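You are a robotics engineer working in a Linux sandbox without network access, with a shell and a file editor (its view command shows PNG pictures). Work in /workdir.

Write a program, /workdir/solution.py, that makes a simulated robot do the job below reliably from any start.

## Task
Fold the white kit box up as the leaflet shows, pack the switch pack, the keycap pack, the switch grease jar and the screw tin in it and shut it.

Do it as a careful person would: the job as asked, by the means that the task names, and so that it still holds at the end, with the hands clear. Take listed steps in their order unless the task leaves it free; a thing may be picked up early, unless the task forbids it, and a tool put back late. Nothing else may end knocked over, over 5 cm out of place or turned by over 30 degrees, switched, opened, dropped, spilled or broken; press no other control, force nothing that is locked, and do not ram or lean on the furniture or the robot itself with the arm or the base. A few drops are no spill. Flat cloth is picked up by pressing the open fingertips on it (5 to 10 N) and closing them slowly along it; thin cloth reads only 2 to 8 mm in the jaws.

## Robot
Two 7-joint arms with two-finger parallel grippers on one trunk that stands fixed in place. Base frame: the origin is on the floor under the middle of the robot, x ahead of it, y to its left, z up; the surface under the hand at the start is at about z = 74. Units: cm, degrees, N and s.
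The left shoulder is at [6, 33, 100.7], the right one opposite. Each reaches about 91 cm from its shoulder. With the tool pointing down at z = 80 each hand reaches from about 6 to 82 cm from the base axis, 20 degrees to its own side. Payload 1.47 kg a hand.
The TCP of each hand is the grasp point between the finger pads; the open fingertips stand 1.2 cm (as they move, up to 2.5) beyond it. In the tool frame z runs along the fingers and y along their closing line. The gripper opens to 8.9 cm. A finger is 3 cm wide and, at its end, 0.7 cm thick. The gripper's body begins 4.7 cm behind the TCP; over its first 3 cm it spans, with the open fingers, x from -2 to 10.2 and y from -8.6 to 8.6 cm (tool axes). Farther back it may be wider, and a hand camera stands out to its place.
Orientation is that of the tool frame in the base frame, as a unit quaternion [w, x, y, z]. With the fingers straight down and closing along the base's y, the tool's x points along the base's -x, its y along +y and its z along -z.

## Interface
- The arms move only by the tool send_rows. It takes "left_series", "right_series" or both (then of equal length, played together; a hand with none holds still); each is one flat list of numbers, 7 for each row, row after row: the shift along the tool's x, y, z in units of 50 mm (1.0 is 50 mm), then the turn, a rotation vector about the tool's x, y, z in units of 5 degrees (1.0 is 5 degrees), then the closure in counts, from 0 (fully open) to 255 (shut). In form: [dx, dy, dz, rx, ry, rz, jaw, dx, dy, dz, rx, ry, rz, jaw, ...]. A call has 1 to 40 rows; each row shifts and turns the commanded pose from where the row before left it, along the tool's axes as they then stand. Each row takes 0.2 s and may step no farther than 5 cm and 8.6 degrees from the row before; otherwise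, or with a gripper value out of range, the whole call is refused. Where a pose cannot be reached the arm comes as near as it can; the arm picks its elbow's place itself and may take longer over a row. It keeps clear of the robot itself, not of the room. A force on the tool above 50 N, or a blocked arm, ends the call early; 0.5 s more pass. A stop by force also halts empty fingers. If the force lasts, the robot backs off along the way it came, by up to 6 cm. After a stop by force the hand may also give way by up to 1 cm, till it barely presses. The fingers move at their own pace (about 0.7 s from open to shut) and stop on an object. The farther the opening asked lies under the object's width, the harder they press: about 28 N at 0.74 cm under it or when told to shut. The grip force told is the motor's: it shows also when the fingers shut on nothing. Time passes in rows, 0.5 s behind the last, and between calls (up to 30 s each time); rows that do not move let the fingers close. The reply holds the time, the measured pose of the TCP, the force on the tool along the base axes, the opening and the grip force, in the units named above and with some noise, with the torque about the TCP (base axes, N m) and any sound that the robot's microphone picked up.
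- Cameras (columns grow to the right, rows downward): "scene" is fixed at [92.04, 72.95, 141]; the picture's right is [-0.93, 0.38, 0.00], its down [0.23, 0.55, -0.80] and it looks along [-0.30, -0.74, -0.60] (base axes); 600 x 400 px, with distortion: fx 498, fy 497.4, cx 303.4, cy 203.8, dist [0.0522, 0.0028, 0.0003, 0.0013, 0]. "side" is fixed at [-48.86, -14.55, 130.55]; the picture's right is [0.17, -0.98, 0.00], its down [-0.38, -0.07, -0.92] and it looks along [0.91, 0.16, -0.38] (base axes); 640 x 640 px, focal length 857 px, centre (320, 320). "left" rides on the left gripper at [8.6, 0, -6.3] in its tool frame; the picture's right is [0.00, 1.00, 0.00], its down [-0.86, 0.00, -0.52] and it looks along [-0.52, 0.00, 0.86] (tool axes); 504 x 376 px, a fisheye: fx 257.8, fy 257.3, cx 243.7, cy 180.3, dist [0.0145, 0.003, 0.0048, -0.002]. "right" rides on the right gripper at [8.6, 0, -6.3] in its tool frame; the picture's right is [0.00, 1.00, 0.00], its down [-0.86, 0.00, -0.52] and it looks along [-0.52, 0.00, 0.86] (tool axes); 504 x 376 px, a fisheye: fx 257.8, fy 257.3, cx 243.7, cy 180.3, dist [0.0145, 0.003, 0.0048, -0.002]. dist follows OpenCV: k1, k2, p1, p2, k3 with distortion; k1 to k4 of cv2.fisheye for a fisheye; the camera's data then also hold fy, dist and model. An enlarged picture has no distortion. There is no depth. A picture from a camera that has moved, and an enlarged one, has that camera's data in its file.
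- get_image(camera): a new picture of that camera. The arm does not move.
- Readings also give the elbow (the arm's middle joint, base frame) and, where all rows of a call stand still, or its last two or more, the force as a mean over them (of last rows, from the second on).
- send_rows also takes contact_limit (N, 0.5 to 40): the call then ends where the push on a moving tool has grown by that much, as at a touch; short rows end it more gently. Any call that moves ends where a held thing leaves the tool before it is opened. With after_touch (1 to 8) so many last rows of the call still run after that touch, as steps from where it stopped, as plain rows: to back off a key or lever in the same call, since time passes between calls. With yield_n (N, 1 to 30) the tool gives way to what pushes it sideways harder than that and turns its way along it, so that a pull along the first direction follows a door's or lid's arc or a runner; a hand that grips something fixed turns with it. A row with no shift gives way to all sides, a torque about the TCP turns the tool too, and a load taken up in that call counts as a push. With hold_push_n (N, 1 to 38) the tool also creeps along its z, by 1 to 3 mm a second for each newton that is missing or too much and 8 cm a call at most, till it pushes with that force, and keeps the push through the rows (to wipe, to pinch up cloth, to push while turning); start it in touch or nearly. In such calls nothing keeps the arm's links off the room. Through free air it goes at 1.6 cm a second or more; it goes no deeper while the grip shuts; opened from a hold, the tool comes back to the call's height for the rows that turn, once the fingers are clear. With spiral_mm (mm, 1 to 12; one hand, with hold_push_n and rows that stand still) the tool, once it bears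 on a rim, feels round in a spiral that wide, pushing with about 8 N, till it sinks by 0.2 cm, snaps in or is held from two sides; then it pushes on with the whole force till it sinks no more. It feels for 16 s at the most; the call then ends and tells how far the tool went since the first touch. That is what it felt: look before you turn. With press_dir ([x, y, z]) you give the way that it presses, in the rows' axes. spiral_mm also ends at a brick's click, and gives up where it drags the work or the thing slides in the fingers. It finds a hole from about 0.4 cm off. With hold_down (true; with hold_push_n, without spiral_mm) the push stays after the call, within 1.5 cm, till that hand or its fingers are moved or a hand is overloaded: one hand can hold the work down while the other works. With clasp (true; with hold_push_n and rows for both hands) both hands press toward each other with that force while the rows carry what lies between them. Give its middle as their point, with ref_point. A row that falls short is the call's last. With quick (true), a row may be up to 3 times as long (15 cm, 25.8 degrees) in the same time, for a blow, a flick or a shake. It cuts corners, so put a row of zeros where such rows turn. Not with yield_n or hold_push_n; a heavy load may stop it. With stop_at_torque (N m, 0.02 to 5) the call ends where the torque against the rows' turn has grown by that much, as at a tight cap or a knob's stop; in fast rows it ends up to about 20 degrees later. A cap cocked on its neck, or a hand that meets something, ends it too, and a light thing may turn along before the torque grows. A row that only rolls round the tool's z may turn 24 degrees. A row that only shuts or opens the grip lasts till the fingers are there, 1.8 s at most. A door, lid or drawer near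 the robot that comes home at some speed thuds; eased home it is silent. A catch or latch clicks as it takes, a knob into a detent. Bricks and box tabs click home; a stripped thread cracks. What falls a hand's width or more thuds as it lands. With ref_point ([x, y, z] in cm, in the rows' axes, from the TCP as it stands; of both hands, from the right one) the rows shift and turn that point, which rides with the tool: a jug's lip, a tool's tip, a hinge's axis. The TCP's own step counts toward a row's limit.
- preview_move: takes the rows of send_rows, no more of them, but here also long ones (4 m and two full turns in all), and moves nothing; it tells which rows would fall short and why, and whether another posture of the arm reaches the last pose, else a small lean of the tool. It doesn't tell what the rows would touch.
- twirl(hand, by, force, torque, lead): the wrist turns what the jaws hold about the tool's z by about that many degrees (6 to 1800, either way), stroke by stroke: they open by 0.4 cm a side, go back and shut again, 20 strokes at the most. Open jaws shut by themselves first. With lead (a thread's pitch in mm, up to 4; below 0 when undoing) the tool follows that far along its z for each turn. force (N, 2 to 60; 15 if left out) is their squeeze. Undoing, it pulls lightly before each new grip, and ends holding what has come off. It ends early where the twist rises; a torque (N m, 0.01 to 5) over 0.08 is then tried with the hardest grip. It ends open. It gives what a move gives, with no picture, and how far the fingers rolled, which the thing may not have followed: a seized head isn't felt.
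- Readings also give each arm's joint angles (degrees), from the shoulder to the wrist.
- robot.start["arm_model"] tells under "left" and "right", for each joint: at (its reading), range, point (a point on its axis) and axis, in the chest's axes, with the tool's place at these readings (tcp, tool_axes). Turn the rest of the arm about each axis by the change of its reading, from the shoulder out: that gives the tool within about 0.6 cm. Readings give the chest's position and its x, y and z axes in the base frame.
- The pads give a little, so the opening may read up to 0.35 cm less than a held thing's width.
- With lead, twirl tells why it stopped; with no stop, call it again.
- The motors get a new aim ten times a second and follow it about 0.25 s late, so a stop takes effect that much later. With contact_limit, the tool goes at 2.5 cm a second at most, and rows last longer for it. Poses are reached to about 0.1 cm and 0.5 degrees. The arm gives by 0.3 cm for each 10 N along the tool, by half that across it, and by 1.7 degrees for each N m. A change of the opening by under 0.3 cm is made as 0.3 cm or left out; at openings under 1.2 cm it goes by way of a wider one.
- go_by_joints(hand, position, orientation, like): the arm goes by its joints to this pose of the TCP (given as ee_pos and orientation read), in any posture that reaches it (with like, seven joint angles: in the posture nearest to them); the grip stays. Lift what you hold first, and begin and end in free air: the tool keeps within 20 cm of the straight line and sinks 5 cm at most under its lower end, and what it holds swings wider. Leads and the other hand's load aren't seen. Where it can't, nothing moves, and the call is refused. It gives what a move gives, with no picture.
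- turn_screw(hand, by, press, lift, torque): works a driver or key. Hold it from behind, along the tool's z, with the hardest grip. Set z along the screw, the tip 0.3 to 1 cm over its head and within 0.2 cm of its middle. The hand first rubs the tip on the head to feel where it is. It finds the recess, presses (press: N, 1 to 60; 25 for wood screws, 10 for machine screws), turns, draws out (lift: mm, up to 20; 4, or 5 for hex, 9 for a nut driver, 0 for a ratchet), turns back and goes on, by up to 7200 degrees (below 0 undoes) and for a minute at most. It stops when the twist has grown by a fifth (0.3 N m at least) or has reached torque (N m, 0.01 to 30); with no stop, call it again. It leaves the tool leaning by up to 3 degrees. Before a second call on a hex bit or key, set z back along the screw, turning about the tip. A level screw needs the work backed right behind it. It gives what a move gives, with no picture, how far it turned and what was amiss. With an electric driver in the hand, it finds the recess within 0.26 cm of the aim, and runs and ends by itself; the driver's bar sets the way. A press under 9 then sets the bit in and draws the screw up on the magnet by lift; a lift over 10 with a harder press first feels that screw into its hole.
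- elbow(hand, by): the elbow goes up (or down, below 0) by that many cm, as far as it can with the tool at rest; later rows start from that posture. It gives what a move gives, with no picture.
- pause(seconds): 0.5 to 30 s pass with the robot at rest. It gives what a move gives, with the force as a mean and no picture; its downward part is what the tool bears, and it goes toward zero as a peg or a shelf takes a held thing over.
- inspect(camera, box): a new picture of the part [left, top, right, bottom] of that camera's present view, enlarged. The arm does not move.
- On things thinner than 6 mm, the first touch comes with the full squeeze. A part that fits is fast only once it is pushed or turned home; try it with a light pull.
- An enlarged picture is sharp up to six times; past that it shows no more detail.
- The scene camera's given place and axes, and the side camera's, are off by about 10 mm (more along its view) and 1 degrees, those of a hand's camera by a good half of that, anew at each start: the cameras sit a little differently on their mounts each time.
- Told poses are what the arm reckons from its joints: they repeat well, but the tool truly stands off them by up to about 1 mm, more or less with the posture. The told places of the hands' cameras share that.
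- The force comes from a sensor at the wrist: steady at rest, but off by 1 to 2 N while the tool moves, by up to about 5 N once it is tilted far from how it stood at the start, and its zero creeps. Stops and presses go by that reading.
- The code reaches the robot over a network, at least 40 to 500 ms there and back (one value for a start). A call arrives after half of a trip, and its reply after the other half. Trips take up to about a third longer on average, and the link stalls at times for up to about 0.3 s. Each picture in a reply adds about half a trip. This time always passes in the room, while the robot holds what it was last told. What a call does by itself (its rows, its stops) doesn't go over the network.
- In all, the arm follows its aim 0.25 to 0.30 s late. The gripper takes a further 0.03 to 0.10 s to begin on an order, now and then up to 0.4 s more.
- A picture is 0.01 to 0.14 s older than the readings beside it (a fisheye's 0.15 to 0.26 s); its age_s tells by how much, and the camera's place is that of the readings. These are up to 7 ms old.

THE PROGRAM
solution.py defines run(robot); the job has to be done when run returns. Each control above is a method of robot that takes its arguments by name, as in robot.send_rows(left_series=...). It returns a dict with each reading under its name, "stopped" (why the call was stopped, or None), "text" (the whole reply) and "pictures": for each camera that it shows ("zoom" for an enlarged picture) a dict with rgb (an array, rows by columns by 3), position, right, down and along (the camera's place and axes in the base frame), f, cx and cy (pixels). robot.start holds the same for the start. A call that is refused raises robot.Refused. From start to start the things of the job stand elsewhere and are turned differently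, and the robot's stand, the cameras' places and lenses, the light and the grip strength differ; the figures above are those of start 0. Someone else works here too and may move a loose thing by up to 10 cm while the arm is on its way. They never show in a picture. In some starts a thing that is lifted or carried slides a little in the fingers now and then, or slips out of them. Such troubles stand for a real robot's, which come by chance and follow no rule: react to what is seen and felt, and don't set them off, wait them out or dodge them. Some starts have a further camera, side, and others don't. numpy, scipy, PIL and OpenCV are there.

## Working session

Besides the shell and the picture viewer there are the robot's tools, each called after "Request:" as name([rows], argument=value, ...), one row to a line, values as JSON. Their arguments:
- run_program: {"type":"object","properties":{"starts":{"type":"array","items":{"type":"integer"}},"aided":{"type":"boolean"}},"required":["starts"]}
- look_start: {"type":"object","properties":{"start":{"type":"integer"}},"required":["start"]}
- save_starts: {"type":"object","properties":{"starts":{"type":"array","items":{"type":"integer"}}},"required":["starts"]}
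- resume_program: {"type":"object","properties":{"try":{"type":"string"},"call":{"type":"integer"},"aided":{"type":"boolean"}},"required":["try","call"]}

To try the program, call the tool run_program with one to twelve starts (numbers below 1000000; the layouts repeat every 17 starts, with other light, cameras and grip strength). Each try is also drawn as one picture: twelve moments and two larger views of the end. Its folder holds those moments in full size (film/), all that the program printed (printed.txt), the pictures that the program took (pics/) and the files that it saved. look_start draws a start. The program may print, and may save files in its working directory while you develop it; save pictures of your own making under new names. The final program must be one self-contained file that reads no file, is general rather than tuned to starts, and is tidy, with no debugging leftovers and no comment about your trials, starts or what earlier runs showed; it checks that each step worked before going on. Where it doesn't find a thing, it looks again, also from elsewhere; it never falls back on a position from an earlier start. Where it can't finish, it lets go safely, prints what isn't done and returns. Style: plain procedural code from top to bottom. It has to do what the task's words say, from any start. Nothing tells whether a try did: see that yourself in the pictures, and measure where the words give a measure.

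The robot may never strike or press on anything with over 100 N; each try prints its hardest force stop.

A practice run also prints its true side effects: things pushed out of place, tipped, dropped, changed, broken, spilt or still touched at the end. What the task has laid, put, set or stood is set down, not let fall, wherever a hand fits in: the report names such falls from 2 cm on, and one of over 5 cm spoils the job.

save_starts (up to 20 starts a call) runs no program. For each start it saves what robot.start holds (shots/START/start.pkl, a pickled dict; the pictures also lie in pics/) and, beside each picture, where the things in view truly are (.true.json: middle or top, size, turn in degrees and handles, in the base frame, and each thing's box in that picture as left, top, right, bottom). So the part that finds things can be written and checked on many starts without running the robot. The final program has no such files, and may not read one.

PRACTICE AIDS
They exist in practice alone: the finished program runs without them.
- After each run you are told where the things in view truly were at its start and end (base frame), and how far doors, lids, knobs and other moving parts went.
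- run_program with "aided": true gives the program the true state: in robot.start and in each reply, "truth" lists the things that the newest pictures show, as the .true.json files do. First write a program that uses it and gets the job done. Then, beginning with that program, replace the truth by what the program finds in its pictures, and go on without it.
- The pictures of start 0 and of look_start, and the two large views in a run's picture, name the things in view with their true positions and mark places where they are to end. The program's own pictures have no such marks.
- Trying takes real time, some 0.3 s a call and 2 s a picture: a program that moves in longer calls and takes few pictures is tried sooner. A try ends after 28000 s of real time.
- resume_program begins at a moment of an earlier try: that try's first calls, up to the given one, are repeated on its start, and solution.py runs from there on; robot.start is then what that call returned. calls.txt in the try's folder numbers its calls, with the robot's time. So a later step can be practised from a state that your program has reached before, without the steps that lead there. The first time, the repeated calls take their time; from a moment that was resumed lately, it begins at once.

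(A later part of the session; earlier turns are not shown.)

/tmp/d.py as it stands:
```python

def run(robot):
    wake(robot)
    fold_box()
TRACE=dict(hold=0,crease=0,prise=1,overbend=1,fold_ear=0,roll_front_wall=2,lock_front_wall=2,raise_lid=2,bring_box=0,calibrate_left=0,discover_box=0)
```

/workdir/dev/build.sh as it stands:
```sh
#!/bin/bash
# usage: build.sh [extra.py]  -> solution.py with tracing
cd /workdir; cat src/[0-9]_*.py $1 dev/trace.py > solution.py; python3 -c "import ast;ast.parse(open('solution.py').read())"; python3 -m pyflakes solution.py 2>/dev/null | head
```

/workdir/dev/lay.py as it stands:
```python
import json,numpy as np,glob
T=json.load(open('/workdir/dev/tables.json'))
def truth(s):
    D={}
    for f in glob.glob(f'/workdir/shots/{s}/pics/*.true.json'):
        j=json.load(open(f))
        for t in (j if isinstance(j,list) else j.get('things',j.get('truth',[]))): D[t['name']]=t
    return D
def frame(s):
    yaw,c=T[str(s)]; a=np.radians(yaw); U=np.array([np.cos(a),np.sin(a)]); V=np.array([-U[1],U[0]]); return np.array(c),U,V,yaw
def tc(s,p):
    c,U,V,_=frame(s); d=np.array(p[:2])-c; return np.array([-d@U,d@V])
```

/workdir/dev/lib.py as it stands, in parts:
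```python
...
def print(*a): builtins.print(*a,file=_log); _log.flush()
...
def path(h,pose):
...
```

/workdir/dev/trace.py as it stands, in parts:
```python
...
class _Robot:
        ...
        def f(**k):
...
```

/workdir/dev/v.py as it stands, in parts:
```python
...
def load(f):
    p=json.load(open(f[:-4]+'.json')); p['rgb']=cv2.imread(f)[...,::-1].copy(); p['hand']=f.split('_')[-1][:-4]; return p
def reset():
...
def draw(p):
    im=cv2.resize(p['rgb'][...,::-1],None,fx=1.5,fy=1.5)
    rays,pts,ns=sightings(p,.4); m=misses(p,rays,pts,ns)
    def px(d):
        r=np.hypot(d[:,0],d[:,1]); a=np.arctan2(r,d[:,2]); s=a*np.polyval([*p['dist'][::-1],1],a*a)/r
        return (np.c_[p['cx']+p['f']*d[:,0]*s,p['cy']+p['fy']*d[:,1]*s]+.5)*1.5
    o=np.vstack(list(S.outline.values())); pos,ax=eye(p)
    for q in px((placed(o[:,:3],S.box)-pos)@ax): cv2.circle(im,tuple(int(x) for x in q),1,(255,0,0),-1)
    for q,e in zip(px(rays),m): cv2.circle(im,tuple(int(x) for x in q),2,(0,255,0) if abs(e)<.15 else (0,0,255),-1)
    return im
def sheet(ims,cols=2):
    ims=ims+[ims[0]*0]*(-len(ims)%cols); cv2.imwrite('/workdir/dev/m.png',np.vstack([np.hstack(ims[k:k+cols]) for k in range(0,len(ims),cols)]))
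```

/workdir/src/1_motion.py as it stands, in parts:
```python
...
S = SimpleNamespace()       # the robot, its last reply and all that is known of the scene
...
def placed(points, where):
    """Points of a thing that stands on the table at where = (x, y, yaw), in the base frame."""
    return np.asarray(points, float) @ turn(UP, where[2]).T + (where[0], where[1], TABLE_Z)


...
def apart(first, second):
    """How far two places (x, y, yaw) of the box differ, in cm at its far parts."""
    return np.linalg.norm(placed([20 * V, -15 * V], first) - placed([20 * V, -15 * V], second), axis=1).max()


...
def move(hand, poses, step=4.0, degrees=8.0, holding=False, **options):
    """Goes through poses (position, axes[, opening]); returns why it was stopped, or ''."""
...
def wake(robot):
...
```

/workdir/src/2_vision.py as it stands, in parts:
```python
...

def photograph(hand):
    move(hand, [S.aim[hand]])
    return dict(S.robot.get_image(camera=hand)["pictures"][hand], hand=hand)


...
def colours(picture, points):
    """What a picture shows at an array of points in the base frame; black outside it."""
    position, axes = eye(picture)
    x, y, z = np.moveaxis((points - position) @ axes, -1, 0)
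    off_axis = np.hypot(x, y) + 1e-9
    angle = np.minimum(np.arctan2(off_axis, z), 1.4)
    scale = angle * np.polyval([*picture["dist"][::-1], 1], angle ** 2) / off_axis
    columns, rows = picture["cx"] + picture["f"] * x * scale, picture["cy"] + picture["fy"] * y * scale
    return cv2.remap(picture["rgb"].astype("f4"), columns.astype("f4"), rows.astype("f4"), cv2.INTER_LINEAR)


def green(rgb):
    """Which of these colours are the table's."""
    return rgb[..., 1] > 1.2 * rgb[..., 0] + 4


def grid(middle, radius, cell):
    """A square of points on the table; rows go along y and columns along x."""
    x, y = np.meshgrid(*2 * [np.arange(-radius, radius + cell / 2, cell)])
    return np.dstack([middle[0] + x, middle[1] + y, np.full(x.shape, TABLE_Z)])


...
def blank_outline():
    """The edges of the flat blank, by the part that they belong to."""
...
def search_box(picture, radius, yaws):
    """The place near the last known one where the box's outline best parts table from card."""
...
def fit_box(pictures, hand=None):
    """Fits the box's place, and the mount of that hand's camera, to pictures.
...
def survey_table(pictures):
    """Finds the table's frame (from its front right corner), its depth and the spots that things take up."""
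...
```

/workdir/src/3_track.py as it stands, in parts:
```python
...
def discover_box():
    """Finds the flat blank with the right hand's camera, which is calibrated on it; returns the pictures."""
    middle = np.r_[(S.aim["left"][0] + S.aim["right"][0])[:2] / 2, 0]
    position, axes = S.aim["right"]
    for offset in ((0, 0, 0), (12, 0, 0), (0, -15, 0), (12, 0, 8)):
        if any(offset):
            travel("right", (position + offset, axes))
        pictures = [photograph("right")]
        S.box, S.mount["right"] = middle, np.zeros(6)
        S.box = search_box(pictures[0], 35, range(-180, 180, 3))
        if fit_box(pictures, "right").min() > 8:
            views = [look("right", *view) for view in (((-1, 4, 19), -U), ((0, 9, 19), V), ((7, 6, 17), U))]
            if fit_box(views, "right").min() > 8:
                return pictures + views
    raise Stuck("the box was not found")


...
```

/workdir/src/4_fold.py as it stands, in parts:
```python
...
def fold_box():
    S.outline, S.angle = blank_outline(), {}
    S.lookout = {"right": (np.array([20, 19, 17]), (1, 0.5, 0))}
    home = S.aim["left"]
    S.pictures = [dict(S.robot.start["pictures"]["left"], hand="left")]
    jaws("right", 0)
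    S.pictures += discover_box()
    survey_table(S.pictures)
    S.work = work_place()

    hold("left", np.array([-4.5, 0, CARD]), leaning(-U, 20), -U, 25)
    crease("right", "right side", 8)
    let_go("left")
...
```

```bash
cd /workdir; python3 - <<'E'
s=open('src/2_vision.py').read()
s=s.replace('''def photograph(hand):
    move(hand, [S.aim[hand]])
    return dict(S.robot.get_image(camera=hand)["pictures"][hand], hand=hand)
''','''def develop(picture, hand):
    """A picture without its colour cast, taken to be the tint of the brightest parts at the start."""
    first = cv2.blur(S.robot.start["pictures"][hand]["rgb"], (5, 5)).reshape(-1, 3)
    white = np.median(first[first.min(axis=1) >= np.percentile(first.min(axis=1), 93)], axis=0)
    return dict(picture, hand=hand, rgb=np.float32(picture["rgb"] * (200 / white)))


def photograph(hand):
    move(hand, [S.aim[hand]])
    return develop(S.robot.get_image(camera=hand)["pictures"][hand], hand)
''').replace('picture["rgb"].astype("f4")','picture["rgb"]')
open('src/2_vision.py','w').write(s)
s=open('src/4_fold.py').read()
s=s.replace('''[dict(S.robot.start["pictures"]["left"], hand="left")]''','''[develop(S.robot.start["pictures"]["left"], "left")]''')
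open('src/4_fold.py','w').write(s)
s=open('dev/v.py').read()
s=s.replace('''p['hand']=f.split('_')[-1][:-4]; return p''','''h=f.split('_')[-1][:-4]
    import os; d=os.path.dirname(f); S.robot=SimpleNamespace(start=dict(pictures={h:dict(rgb=cv2.imread(f'{d}/000_{h}.png')[...,::-1].copy())})); return develop(p,h)''')
s=s.replace("im=cv2.resize(p['rgb'][...,::-1],None","im=cv2.resize(np.uint8(p['rgb'][...,::-1].clip(0,255)),None")
open('dev/v.py','w').write(s)
E
cat > /tmp/t.py <<'E'
exec(open('/workdir/dev/v.py').read())
import lay,os
for s in sorted(map(int,os.listdir('shots'))):
    st=pickle.load(open(f'/workdir/shots/{s}/start.pkl','rb')); wake(SimpleNamespace(start=st)); S.outline=blank_outline()
    pics=[develop(st['pictures'][h],h) for h in ('right','left')]
    S.box=np.r_[(S.aim["left"][0] + S.aim["right"][0])[:2] / 2, 0]
    S.box=search_box(pics[0],35,range(-180,180,3)); sup=fit_box(pics[:1],'right'); b=lay.truth(s)['white kit box']
    o=np.vstack(list(S.outline.values())); out=[]
    for p in pics:
        t=colours(p,placed(o[:,:3]+2*o[:,3:],S.box)[None])[0]; c=colours(p,placed(o[:,:3]-2*o[:,3:],S.box)[None])[0]
        t=t[t.sum(1)>0]; c=c[c.sum(1)>0]; out+=[np.median(t,0).round().astype(int),np.median(c,0).round().astype(int),round(float(np.median(t[:,1]/t[:,0])),2)]
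    print(s,sup.round(),round(apart(S.box,np.r_[b['centre'][:2],b['yaw']]),1),*out)
E
python3 /tmp/t.py
```

```text
0 [[94. 43.]] 0.5 [ 73 100 101] [189 189 188] 1.38 [ 86 115 116] [192 192 191] 1.2
1 [[79. 29.]] 0.2 [ 79 109 109] [195 195 194] 1.38 [ 79 108 109] [197 197 196] 1.37
2 [[78. 36.]] 0.4 [ 78 106 106] [196 196 195] 1.35 [ 83 110 111] [195 194 194] 1.35
3 [[87. 21.]] 1.1 [ 79 108 112] [194 195 195] 1.37 [ 77 107 110] [190 191 192] 1.36
4 [[82. 41.]] 0.3 [ 75 104 106] [192 191 191] 1.4 [ 78 111 114] [176 176 177] 1.4
5 [[91. 34.]] 1.2 [ 75 102 104] [193 192 193] 1.38 [ 80 110 111] [193 194 193] 1.38
6 [[77. 42.]] 0.4 [ 85 117 118] [192 191 191] 1.37 [ 83 114 114] [187 188 188] 1.38
7 [[84. 41.]] 0.2 [ 76 107 109] [189 189 189] 1.39 [ 76 105 106] [181 182 182] 1.37
8 [[98. 37.]] 0.5 [ 75 104 106] [189 189 189] 1.39 [ 80 109 111] [194 194 195] 1.38
9 [[98. 46.]] 1.0 [ 78 108 111] [194 193 194] 1.38 [ 78 107 110] [193 192 193] 1.38
10 [[87. 39.]] 1.1 [ 77 106 108] [194 194 193] 1.38 [ 76 106 107] [194 194 194] 1.39
11 [[95. 24.]] 0.5 [ 77 107 111] [195 195 195] 1.4 [ 79 108 113] [188 188 189] 1.37
12 [[60. 38.]] 0.9 [ 84 116 120] [197 197 197] 1.4 [ 79 103 104] [186 188 188] 1.36
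13 [[90. 40.]] 0.8 [ 74 103 106] [189 190 189] 1.39 [ 79 109 111] [190 190 191] 1.38
14 [[85. 32.]] 0.8 [ 76 104 106] [192 193 193] 1.37 [ 73 101 104] [193 192 192] 1.39
15 [[74. 35.]] 0.6 [ 84 115 115] [195 195 195] 1.37 [ 89 123 124] [196 197 197] 1.31
16 [[90. 44.]] 1.3 [ 76 104 106] [187 187 186] 1.38 [ 79 109 111] [189 189 189] 1.38
17 [[95. 36.]] 0.5 [ 77 106 109] [194 194 195] 1.39 [ 74 103 105] [191 192 192] 1.4
18 [[96. 44.]] 0.5 [ 82 113 115] [197 197 197] 1.38 [ 81 111 112] [196 196 196] 1.38
19 [[84. 42.]] 0.4 [ 75 103 105] [194 195 195] 1.38 [ 76 105 106] [193 192 192] 1.37
20 [[83. 21.]] 0.5 [ 73 100 102] [189 189 189] 1.36 [ 77 103 106] [189 190 190] 1.34
21 [[92. 42.]] 0.3 [ 76 102 104] [192 192 191] 1.38 [ 81 112 115] [190 190 192] 1.39
22 [[93. 39.]] 0.7 [ 78 107 106] [193 192 192] 1.36 [ 79 104 105] [193 193 194] 1.36
23 [[57. 41.]] 0.4 [ 79 110 112] [190 192 191] 1.39 [ 78 108 110] [183 186 186] 1.4
24 [[73. 42.]] 0.5 [ 75 106 109] [193 193 194] 1.41 [ 76 105 109] [185 185 187] 1.4
25 [[71. 42.]] 1.1 [ 77 107 110] [190 191 191] 1.4 [ 81 107 109] [182 189 189] 1.39
26 [[75. 31.]] 1.1 [ 79 110 111] [195 195 194] 1.38 [ 79 108 109] [194 194 193] 1.37
27 [[85. 39.]] 0.2 [ 77 108 110] [196 196 196] 1.39 [ 76 103 105] [188 188 188] 1.38
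28 [[39. 11.]] 39.2 [ 81 111 111] [195 195 196] 1.36 [ 80 109 108] [194 194 193] 1.37
29 [[62. 38.]] 0.7 [ 82 114 116] [194 193 193] 1.4 [ 80 109 111] [191 194 195] 1.38
30 [[62. 38.]] 0.5 [ 71 101 101] [177 178 176] 1.4 [70 96 97] [174 173 172] 1.35
31 [[92. 43.]] 1.0 [ 75 103 105] [196 195 195] 1.37 [ 97 132 132] [230 230 227] 1.37
32 [[85. 42.]] 0.6 [ 81 112 115] [196 195 196] 1.38 [ 82 113 116] [199 198 199] 1.39
33 [[90. 45.]] 0.7 [ 78 108 110] [194 195 195] 1.39 [ 82 109 110] [195 195 195] 1.34
36 [[79. 31.]] 0.3 [ 78 106 105] [196 196 194] 1.36 [ 81 108 108] [195 195 194] 1.34
53 [[99. 46.]] 0.8 [ 81 112 113] [196 196 196] 1.37 [ 82 112 113] [181 181 180] 1.35
70 [[89. 42.]] 0.2 [ 82 109 109] [197 196 196] 1.34 [ 87 113 112] [196 195 195] 1.32
```

```bash
cd /workdir; sed -i 's/rgb\[..., 1\] > 1.2 \* rgb\[..., 0\] + 4/rgb[..., 1] > 1.15 * rgb[..., 0] + 4/' src/2_vision.py; cat > /tmp/t2.py <<'E'
exec(open('/workdir/dev/v.py').read())
ims=[]
for s in (28,30):
    st=pickle.load(open(f'/workdir/shots/{s}/start.pkl','rb')); wake(SimpleNamespace(start=st)); S.outline=blank_outline()
    pics=[develop(st['pictures'][h],h) for h in ('right','left')]
    S.box=np.r_[(S.aim["left"][0] + S.aim["right"][0])[:2] / 2, 0]
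    S.box=search_box(pics[0],35,range(-180,180,3)); print(S.box); sup=fit_box(pics[:1],'right'); ims.append(draw(pics[0])); print(S.mount,S.box,sup)
sheet(ims)
E
python3 /tmp/t2.py
```

```text
[ 58.68 -14.28  39.  ]
{'left': array([0., 0., 0., 0., 0., 0.]), 'right': array([ 8.27, -7.02,  3.56, -8.15, -9.52,  0.74])} [ 58.69 -14.76  40.97] [[40.07 11.93]]
[ 42.93 -17.34 -81.  ]
{'left': array([0., 0., 0., 0., 0., 0.]), 'right': array([ 0.25,  0.02,  0.05, -0.32, -0.41,  0.32])} [ 42.89 -17.59 -80.52] [[62.24 37.76]]
```

View /workdir/dev/m.png

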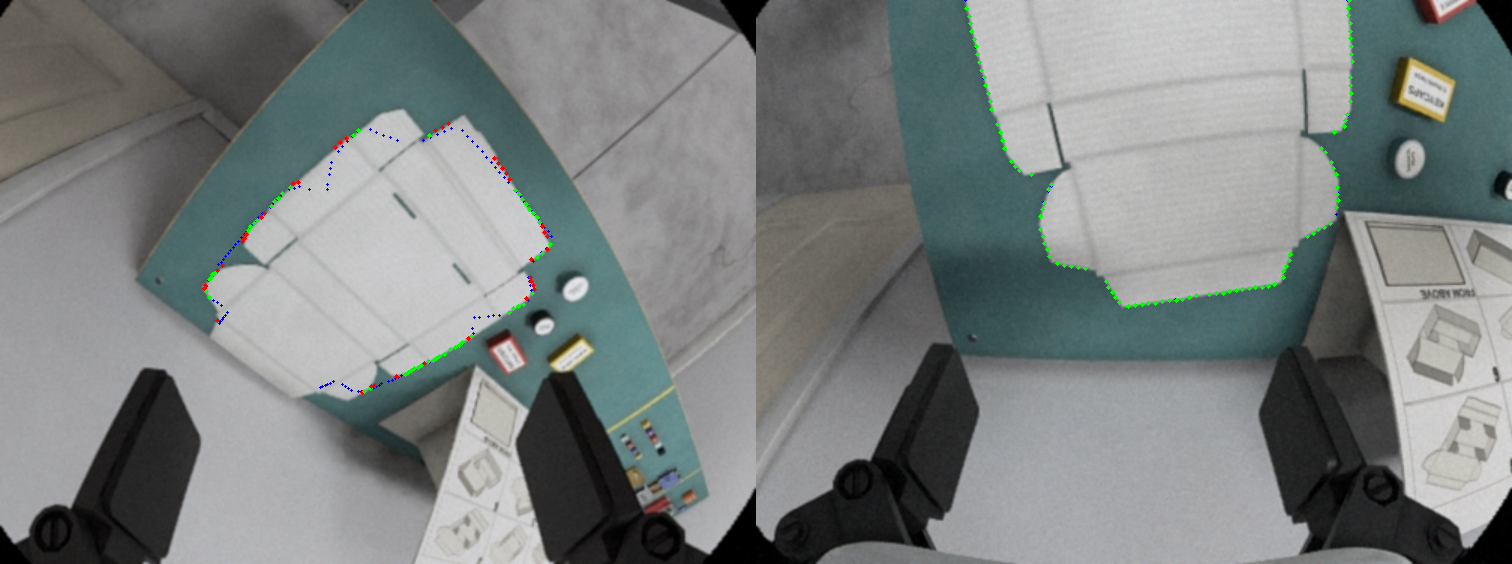

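```bash
cd /workdir; python3 - <<'E'
s=open('src/3_track.py').read()
s=s.replace('''        S.box, S.mount["right"] = middle, np.zeros(6)
        S.box = search_box(pictures[0], 35, range(-180, 180, 3))
        if fit_box(pictures, "right").min() > 8:
''','''        fits = []
        for quarter in range(0, 360, 90):
            S.box, S.mount["right"] = middle, np.zeros(6)
            S.box = search_box(pictures[0], 35, range(quarter - 180, quarter - 90, 3))
            fits.append((fit_box(pictures, "right").sum(), S.box, S.mount["right"]))
        support, S.box, S.mount["right"] = max(fits, key=lambda fit: fit[0])
        if support > 60:
''')
open('src/3_track.py','w').write(s)
E
cat > /tmp/t.py <<'E'
exec(open('/workdir/dev/v.py').read())
import lay,os
for s in sorted(map(int,os.listdir('shots'))):
    st=pickle.load(open(f'/workdir/shots/{s}/start.pkl','rb')); wake(SimpleNamespace(start=st)); S.outline=blank_outline()
    pictures=[develop(st['pictures'][h],h) for h in ('right',)]
    middle=np.r_[(S.aim["left"][0] + S.aim["right"][0])[:2] / 2, 0]; fits=[]; t=time.time()
    for quarter in range(0, 360, 90):
            S.box, S.mount["right"] = middle, np.zeros(6)
            S.box = search_box(pictures[0], 35, range(quarter - 180, quarter - 90, 3))
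            fits.append((fit_box(pictures, "right").sum(), S.box, S.mount["right"]))
    support, S.box, S.mount["right"] = max(fits, key=lambda fit: fit[0]); b=lay.truth(s)['white kit box']
    print(s,[round(f[0]) for f in fits],round(apart(S.box,np.r_[b['centre'][:2],b['yaw']]),1),round(time.time()-t,1),end=' | ')
E
python3 /tmp/t.py; dev/build.sh /tmp/d.py
```

```text
0 [139, 40, 50, 30] 0.3 0.3 | 1 [105, 19, 67, 21] 0.2 0.3 | 2 [115, 25, 44, 33] 0.4 0.3 | 3 [109, 37, 41, 50] 1.1 0.3 | 4 [124, 30, 47, 18] 0.4 0.3 | 5 [127, 23, 45, 17] 1.2 0.3 | 6 [119, 28, 42, 20] 0.4 0.3 | 7 [125, 29, 65, 17] 0.2 0.3 | 8 [138, 15, 55, 36] 0.5 0.3 | 9 [145, 16, 74, 25] 1.0 0.3 | 10 [125, 17, 68, 4] 1.1 0.3 | 11 [121, 34, 43, 35] 0.5 0.3 | 12 [99, 24, 37, 23] 0.7 0.3 | 13 [22, 132, 24, 70] 0.9 0.3 | 14 [119, 14, 43, 25] 0.7 0.3 | 15 [118, 25, 50, 17] 0.5 0.3 | 16 [136, 30, 74, 36] 1.3 0.3 | 17 [138, 39, 48, 24] 0.5 0.3 | 18 [143, 22, 73, 16] 0.5 0.3 | 19 [128, 16, 49, 32] 0.4 0.3 | 20 [107, 38, 39, 39] 0.5 0.3 | 21 [134, 39, 50, 18] 0.3 0.3 | 22 [134, 21, 52, 18] 0.4 0.3 | 23 [98, 27, 40, 28] 0.4 0.3 | 24 [116, 21, 38, 16] 0.5 0.3 | 25 [113, 33, 50, 22] 1.0 0.3 | 26 [108, 23, 62, 18] 1.1 0.3 | 27 [125, 29, 64, 25] 0.2 0.3 | 28 [116, 34, 52, 38] 1.2 0.3 | 29 [100, 26, 34, 12] 0.7 0.3 | 30 [100, 100, 22, 36] 0.7 0.3 | 31 [135, 26, 65, 40] 0.8 0.3 | 32 [129, 29, 62, 21] 0.6 0.3 | 33 [135, 20, 75, 34] 0.7 0.3 | 36 [111, 19, 44, 42] 0.2 0.3 | 53 [145, 30, 45, 37] 0.4 0.3 | 70 [132, 30, 48, 23] 0.2 0.3 | 
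```

Request:
run_program(starts=[7], aided=true)

```text
start 7: the program ran to its end; ended at 217 s after 107 calls; force stops 0; side effects: none; picture: runs/051_start7/film.png
truly, at the start (base frame, cm): white kit box middle [44.2, -10.4, 74.1], turned -136.0 degrees; switch pack middle [61.3, 1.4, 74.9], turned -37.0 degrees; white kit box inside top [44.3, -10.5, 74.3], turned -136.0 degrees; keycap pack middle [64.4, 8.9, 74.8], turned 129.0 degrees; switch grease jar middle [72.3, 13.4, 75.0], turned -65.0 degrees; screw tin middle [78.7, 18.2, 74.8], turned -49.0 degrees; white kit box right back ear middle [41.2, -25.3, 74.1], turned to 0.0 degrees (shut 90.0, open 0.0); white kit box back wall middle [50.2, -16.5, 74.1], turned to -0.0 degrees (shut 90.0, open 0.0); white kit box right side middle [35.2, -19.2, 74.1], turned to 0.0 degrees (shut 90.0, open 0.0); white kit box right lid wing middle [47.8, -30.5, 74.1], turned to 0.0 degrees (shut 90.0, open 0.0); white kit box lid middle [55.8, -22.3, 74.1], turned to -0.0 degrees (shut 90.0, open 0.0); white kit box front wall middle [38.2, -4.3, 74.1], turned to -0.0 degrees (shut 90.0, open 0.0); white kit box right front ear middle [29.1, -12.9, 74.1], turned to -0.0 degrees (shut 90.0, open 0.0); white kit box wall top middle [36.3, -2.3, 74.1], turned to -0.0 degrees (shut 90.0, open 0.0); white kit box left back ear middle [59.1, -7.7, 74.1], turned to 0.0 degrees (shut 90.0, open 0.0); white kit box left side middle [53.2, -1.6, 74.1], turned to 0.0 degrees (shut 90.0, open 0.0)
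truly, at the end (base frame, cm): white kit box middle [38.6, -8.7, 74.2], turned -129.0 degrees; switch pack middle [61.3, 1.4, 74.9], turned -37.0 degrees; white kit box inside top [38.7, -8.9, 74.3], turned -129.0 degrees; keycap pack middle [64.4, 8.9, 74.8], turned 129.0 degrees; switch grease jar middle [72.3, 13.4, 75.0], turned -65.0 degrees; screw tin middle [78.7, 18.2, 74.8], turned -49.0 degrees; white kit box right side middle [31.7, -17.2, 76.4], turned to 71.6 degrees (shut 90.0, open 0.0); white kit box front wall middle [31.9, -3.3, 74.2], turned to 0.1 degrees (shut 90.0, open 0.0); white kit box right lid wing middle [44.5, -28.3, 74.2], turned to 0.0 degrees (shut 90.0, open 0.0); white kit box right front ear middle [24.9, -11.7, 76.4], turned to -0.9 degrees (shut 90.0, open 0.0); white kit box wall top middle [29.8, -1.6, 74.2], turned to -0.0 degrees (shut 90.0, open 0.0); white kit box right back ear middle [38.3, -22.6, 76.4], turned to -0.9 degrees (shut 90.0, open 0.0); white kit box back wall middle [45.2, -14.1, 74.2], turned to -0.1 degrees (shut 90.0, open 0.0); white kit box inner wall middle [27.7, 0.1, 74.2], turned to -0.0 degrees (shut 90.0, open 0.0); white kit box left side middle [46.5, 1.0, 74.2], turned to 0.1 degrees (shut 90.0, open 0.0); white kit box left front ear middle [39.7, 6.5, 74.2], turned to 0.1 degrees (shut 90.0, open 0.0)
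truly, parts that move: white kit box right back ear turns from 90 (shut) to 0 (open) degrees: 0 at the start, -10.4 to 0.1 on the way, -0.9 at the end; white kit box back wall turns from 90 (shut) to 0 (open) degrees: -0 at the start, -0.1 to 0.1 on the way, -0.1 at the end; white kit box right side turns from 90 (shut) to 0 (open) degrees: 0 at the start, 0 to 140.1 on the way, 71.6 at the end; white kit box right lid wing turns from 90 (shut) to 0 (open) degrees: 0 at the start, 0 to 0 on the way, 0 at the end; white kit box lid turns from 90 (shut) to 0 (open) degrees: -0 at the start, -0.1 to 0.1 on the way, 0.1 at the end; white kit box front wall turns from 90 (shut) to 0 (open) degrees: -0 at the start, -0 to 0.1 on the way, 0.1 at the end; white kit box right front ear turns from 90 (shut) to 0 (open) degrees: -0 at the start, -10.4 to -0 on the way, -0.9 at the end; white kit box wall top turns from 90 (shut) to 0 (open) degrees: -0 at the start, -0 to -0 on the way, -0 at the end
```

```bash
cd /workdir; cut -c1-200 runs/051_start7/log.txt | grep -v search_box
```

```text
{ discover_box  call 1 t 1.5
  fit 3 [[81, 35]] [  44.22  -10.48 -135.56] err(-0.04,-0.07,-0.4)
  fit 3 [[20, 5]] [ 55.45 -16.92 -50.9 ] err(-12.15,-4.62,-85.1)
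  fit 3 [[55, 11]] [ 43.84 -10.14  44.45] err(0.08,-0.44,179.5)
  fit 3 [[7, 10]] [ 52.8   -0.17 174.27] err(7.53,11.04,49.7)
  fit 13 [[58, 46], [81, 24], [75, 46]] [  44.26  -10.43 -135.73] err(0.02,-0.06,-0.3)
} discover_box  ->  call 13 t 21.4 
} work_place  -> [  38.64   -8.77 -129.  ] call 13 t 21.4 
{ hold left 25 call 13 t 21.4
  fit 17 [[54, 40]] [  44.35  -10.46 -135.84] err(0.07,-0.15,-0.2)
  bear left tip [-4.43 -0.02  0.73] F [ 1.34 -0.05 24.1 ] q [54.0, 39.5, -20.2, 97.8, 41.3, 54.3, 54.1]
  fit 23 [[54, 41]] [  44.35  -10.46 -135.84] err(0.06,-0.15,-0.2)
} hold left 25 ->  call 23 t 44.2 
{ crease right right side 8 call 23 t 44.2
  { prise right call 23 t 44.2
    . 24 r 40 tip [17.81  5.15 16.65] F [-0.49 -0.08 -0.3 ] w 0.0 
    . 25 r 23 tip [17.1   0.04  0.77] F [-0.28 -0.15  0.1 ] w 0.0 
    . 26 r 1 tip [16.94  0.05  0.93] F [-0.07  0.07  0.4 ] w 0.0 
    . 27 r 4 tip [17.01  0.02  0.04] F [-0.15  0.42  0.1 ] w 0.0 
    . 28 r 2 tip [16.88  0.01  0.03] F [1.55 0.16 2.7 ] w 0.0 
    . 29 r 7 tip [16.48 -0.02  0.06] F [13.28  1.33  4.8 ] w 0.0 
    . 30 r 14 tip [14.63 -0.03  3.87] F [ 7.15 -0.67  4.3 ] w 0.0 
    . 31 r 5 tip [17.12  0.04  1.85] F [-0.43  0.14  0.3 ] w 0.0 
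  } prise right -> True call 31 t 69.2 rs=23
  { overbend right 142 call 31 t 69.2
    . 32 r 1 tip [17.31  0.03  0.39] F [-0.14 -0.14  0.4 ] w 0.0 
    . 33 r 27 tip [8.71 0.08 2.8 ] F [6.84 1.02 5.  ] w 0.0 
    . 34 r 8 tip [13.8   0.06  2.82] F [-0.14 -0.    0.  ] w 0.0 
  } overbend right 142 ->  call 34 t 78.5 rbe=-1 rs=73 rfe=-1
  angle 37 72 | rbe=-1 rs=72 rfe=-1
} crease right right side 8 ->  call 37 t 80.9 rbe=-1 rs=72 rfe=-1
{ bring_box  call 43 t 105.9
  fit 45 [[26, 36]] [  44.31  -10.47 -135.78] err(0.03,-0.13,-0.2)
  fit 57 [[26, 35]] [  38.72   -8.8  -129.27] err(-0.00,-0.16,0.3)
} bring_box  ->  call 57 t 127.6 rbe=-1 rs=72 rfe=-1
{ calibrate_left  call 57 t 127.6
  fit 72 [[42, 1], [41, 24], [32, 4], [20, 21]] [  38.4    -9.07 -128.18] err(-0.41,-0.07,-0.8)
  fit 74 [[24, 35]] [  38.71   -8.83 -129.22] err(-0.03,-0.16,0.2)
  fit 89 [[42, 1], [41, 24], [34, 5], [24, 24]] [  38.41   -9.05 -128.21] err(-0.39,-0.07,-0.8)
  fit 91 [[22, 35]] [  38.69   -8.83 -129.23] err(-0.04,-0.15,0.2)
  fit 105 [[42, 0], [43, 24], [31, 5], [25, 17]] [  38.37   -9.08 -128.1 ] err(-0.44,-0.05,-0.9)
  fit 107 [[23, 35]] [  38.7    -8.83 -129.15] err(-0.04,-0.16,0.2)
Traceback (most recent call last):
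  File "solution.py", line 911, in run
    try: _run(_Robot(robot))
         ~~~~^^^^^^^^^^^^^^^
  File "solution.py", line 858, in run
    fold_box()
    ~~~~~~~~^^
  File "solution.py", line 832, in fold_box
    S.pictures += calibrate_left()
                  ~~~~~~~~~~~~~~^^
  File "solution.py", line 899, in g
    try: r=f(*a,**k)
           ~^^^^^^^^
  File "solution.py", line 506, in calibrate_left
    raise Stuck("the left hand's pictures of the box do not agree")
<run_path>.Stuck: the left hand's pictures of the box do not agree

END {'calls': 107, 'pics': 24} t 216.9 real 333 rbe=-1 rs=72 rfe=-1
```

```bash
cd /workdir; ls runs/051_start7/pics | grep png | tr '\n' ' '; cat >> dev/v.py <<'E'
def state(run,n):
    run=glob.glob(f'/workdir/runs/{run}*')[0]; d=pickle.load(open(f'{run}/p{n:03d}.pkl','rb')); S.box,S.mount,S.outline,S.angle=d['box'],d['mount'],d['outline'],d['angle']; S.truth=d['truth']
    return load(glob.glob(f'{run}/pics/{n:03d}_*.png')[0])
def label(im,t): cv2.putText(im,str(t),(5,20),0,.7,(0,0,255),2); return im
def raw(p,k=1): return cv2.resize(np.uint8(p['rgb'][...,::-1].clip(0,255)),None,fx=k,fy=k)
E
cat > /tmp/t.py <<'E'
exec(open('/workdir/dev/v.py').read())
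import os
ns=[int(f[1:4]) for f in sorted(os.listdir('runs/051_start7')) if f.endswith('.pkl')]; print(ns)
ns=[n for n in ns if 57<n<=72]
P=[state('051',n) for n in ns]; print(fit_box(P,'left'),S.mount)
sheet([draw(p) for p in P])
E
python3 /tmp/t.py
```

```text
000_left.png 000_right.png 000_scene.png 000_side.png 003_right.png 007_right.png 012_right.png 016_right.png 021_right.png 029_right.png 048_right.png 059_right.png 074_right.png 079_left.png 084_left.png 090_left.png 092_right.png 094_right.png 099_left.png 103_left.png 109_left.png 111_right.png 113_right.png 118_left.png 121_left.png 127_left.png 129_right.png 131_right.png [3, 6, 10, 13, 17, 23, 37, 45, 57, 61, 65, 70, 72, 74, 78, 82, 87, 89, 91, 95, 98, 103, 105, 107]Traceback (most recent call last):
  File "/tmp/t.py", line 5, in <module>
    P=[state('051',n) for n in ns]; print(fit_box(P,'left'),S.mount)
       ~~~~~^^^^^^^^^
  File "<string>", line 23, in state
IndexError: list index out of range
```

View /workdir/dev/m.png

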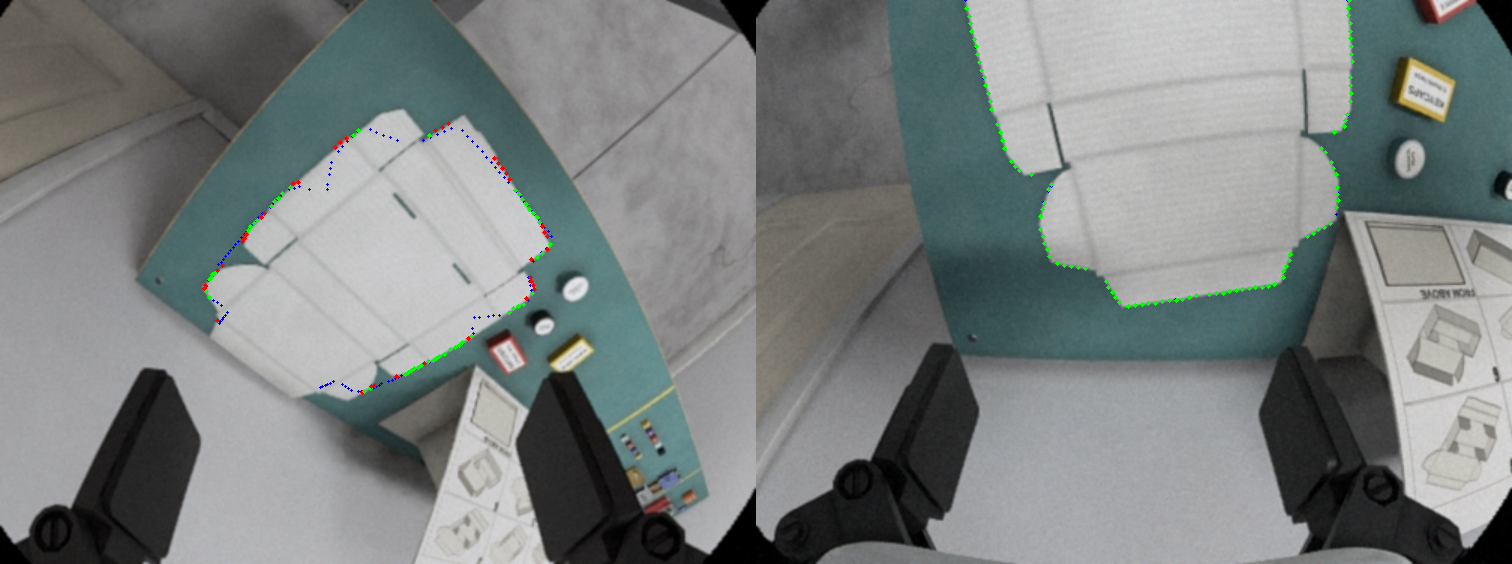

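```bash
cd /workdir; python3 - <<'E'
s=open('dev/v.py').read()
s=s[:s.index('def state(')]+'''def calls(run):
    run=glob.glob(f'/workdir/runs/{run}')[0]; return [int(f[-7:-4]) for f in sorted(glob.glob(run+'/p[0-9]*.pkl'))]
def state(run,n):
    ns=calls(run); run=glob.glob(f'/workdir/runs/{run}')[0]; d=pickle.load(open(f'{run}/p{n:03d}.pkl','rb')); S.box,S.mount,S.outline,S.angle=d['box'],d['mount'],d['outline'],d['angle']; S.truth=d['truth']
    fs=sorted((f for f in glob.glob(run+'/pics/*.png') if '/000_' not in f),key=lambda f:int(f.split('/')[-1].split('_')[0]))
    return load(fs[ns.index(n)-len(ns)])
'''+s[s.index('def label('):]
open('dev/v.py','w').write(s)
E
cat > /tmp/t.py <<'E'
exec(open('/workdir/dev/v.py').read())
ns=[n for n in calls('051*') if 57<n<=72]
P=[state('051*',n) for n in ns]; print(fit_box(P,'left'),S.mount)
sheet([draw(p) for p in P])
E
python3 /tmp/t.py; head -30 runs/051_start7/calls.txt | cut -c1-100
```

```text
[[42.35  0.65]
 [40.86 24.14]
 [32.15  3.85]
 [19.66 21.34]] {'left': array([-1.82,  0.67,  0.82, -0.03,  2.58,  0.6 ]), 'right': array([-0.09,  0.01,  0.37,  0.34,  0.59,  0.04])}
1 1.5 s send_rows
2 2.4 s send_rows
3 2.5 s get_image
4 8.8 s send_rows
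5 9.7 s send_rows
6 9.8 s get_image
7 14.2 s send_rows
8 15.1 s send_rows
9 15.9 s send_rows
10 16.1 s get_image
11 20.5 s send_rows
12 21.4 s send_rows
13 21.5 s get_image
14 24.6 s send_rows
15 25.5 s send_rows
16 26.4 s send_rows
17 26.5 s get_image
18 28.1 s send_rows
19 36.8 s send_rows
20 41.6 s send_rows
21 43.3 s send_rows
22 44.2 s send_rows
23 44.4 s get_image
24 53.1 s send_rows
25 58.4 s send_rows
26 59.3 s send_rows
27 60.8 s send_rows
28 61.9 s send_rows
29 64.0 s send_rows
30 67.5 s send_rows
```

View /workdir/dev/m.png

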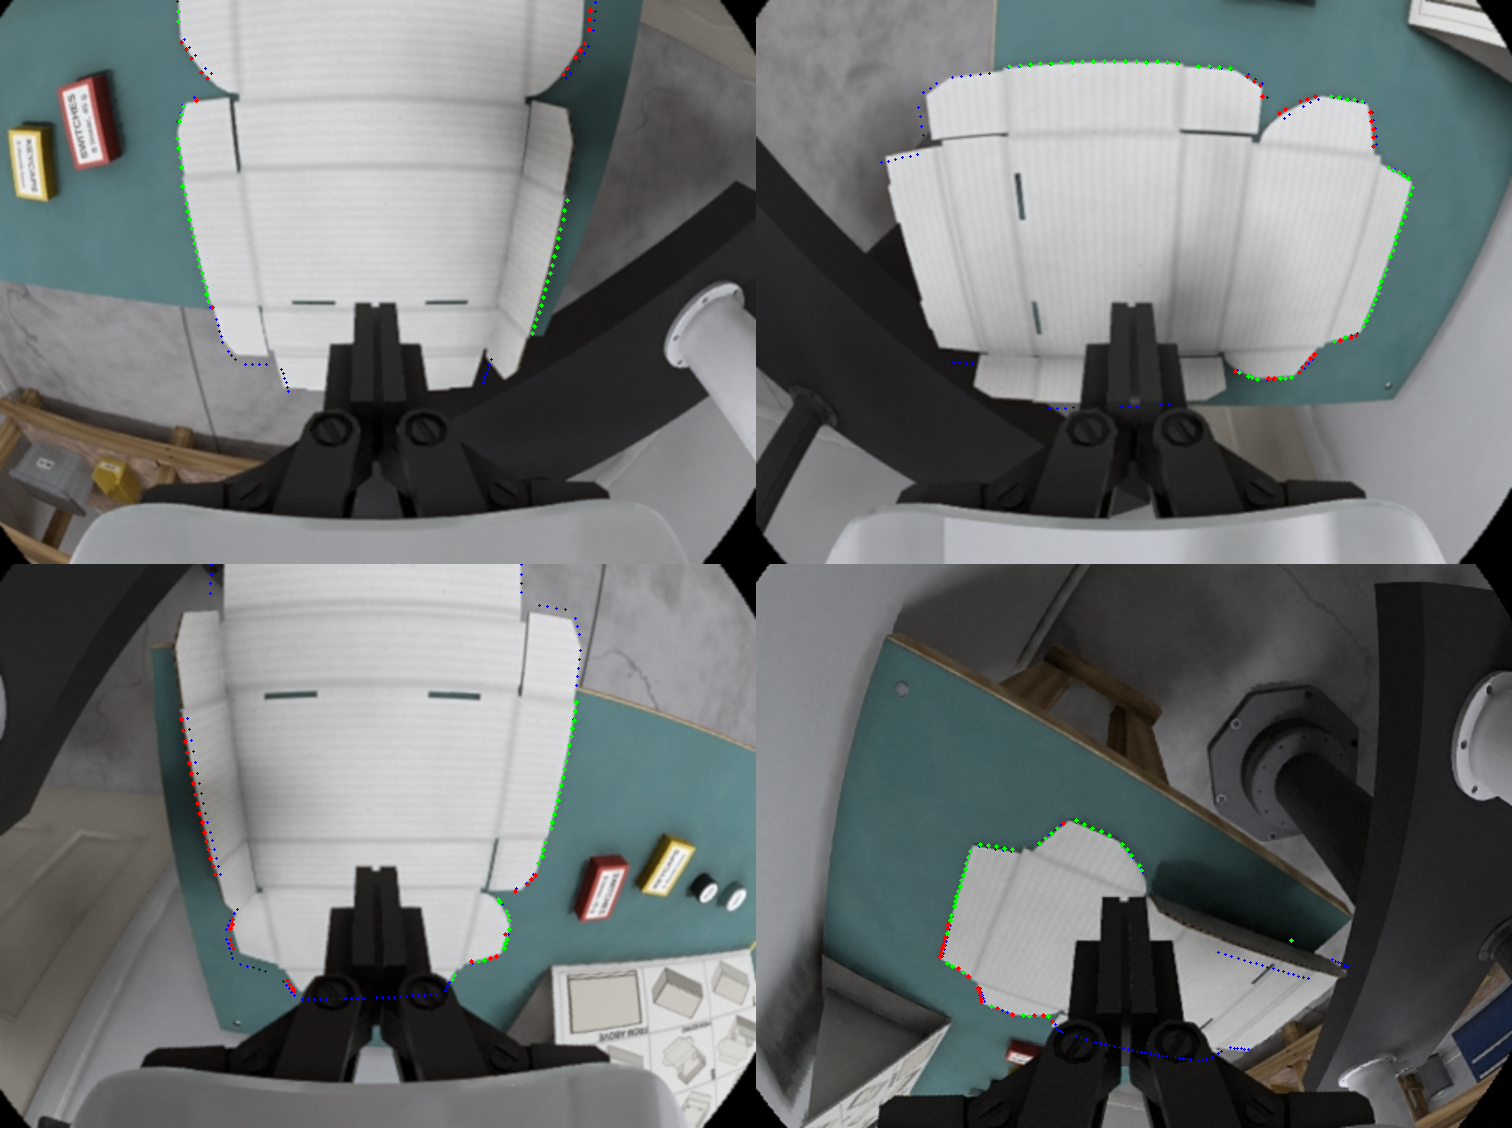

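```bash
cd /workdir; cat > /tmp/t.py <<'E'
exec(open('/workdir/dev/v.py').read())
import lay
P=[state('051*',n) for n in (3,6,10,13)]; state('051*',17); L=load('runs/051_start7/pics/000_left.png')
print(lay.T['7'])
for pics in (P,P+[L]):
    survey_table(pics); print(S.table,S.depth)
cells=grid(S.box,60,.5); ims=[]
for p in P+[L]:
    c=colours(p,cells); im=np.uint8(c[...,::-1].clip(0,255)); im[green(c)]=(0,160,0); ims.append(cv2.resize(im,None,fx=2,fy=2,interpolation=0))
sheet(ims,3)
E
python3 /tmp/t.py
```

```text
[-135.5, [21.24629369690916, -14.958132774614901]]
[  20.76  -14.93 -135.  ] 47.7297077629059
[  20.26  -14.43 -135.  ] 48.43681568731487
```

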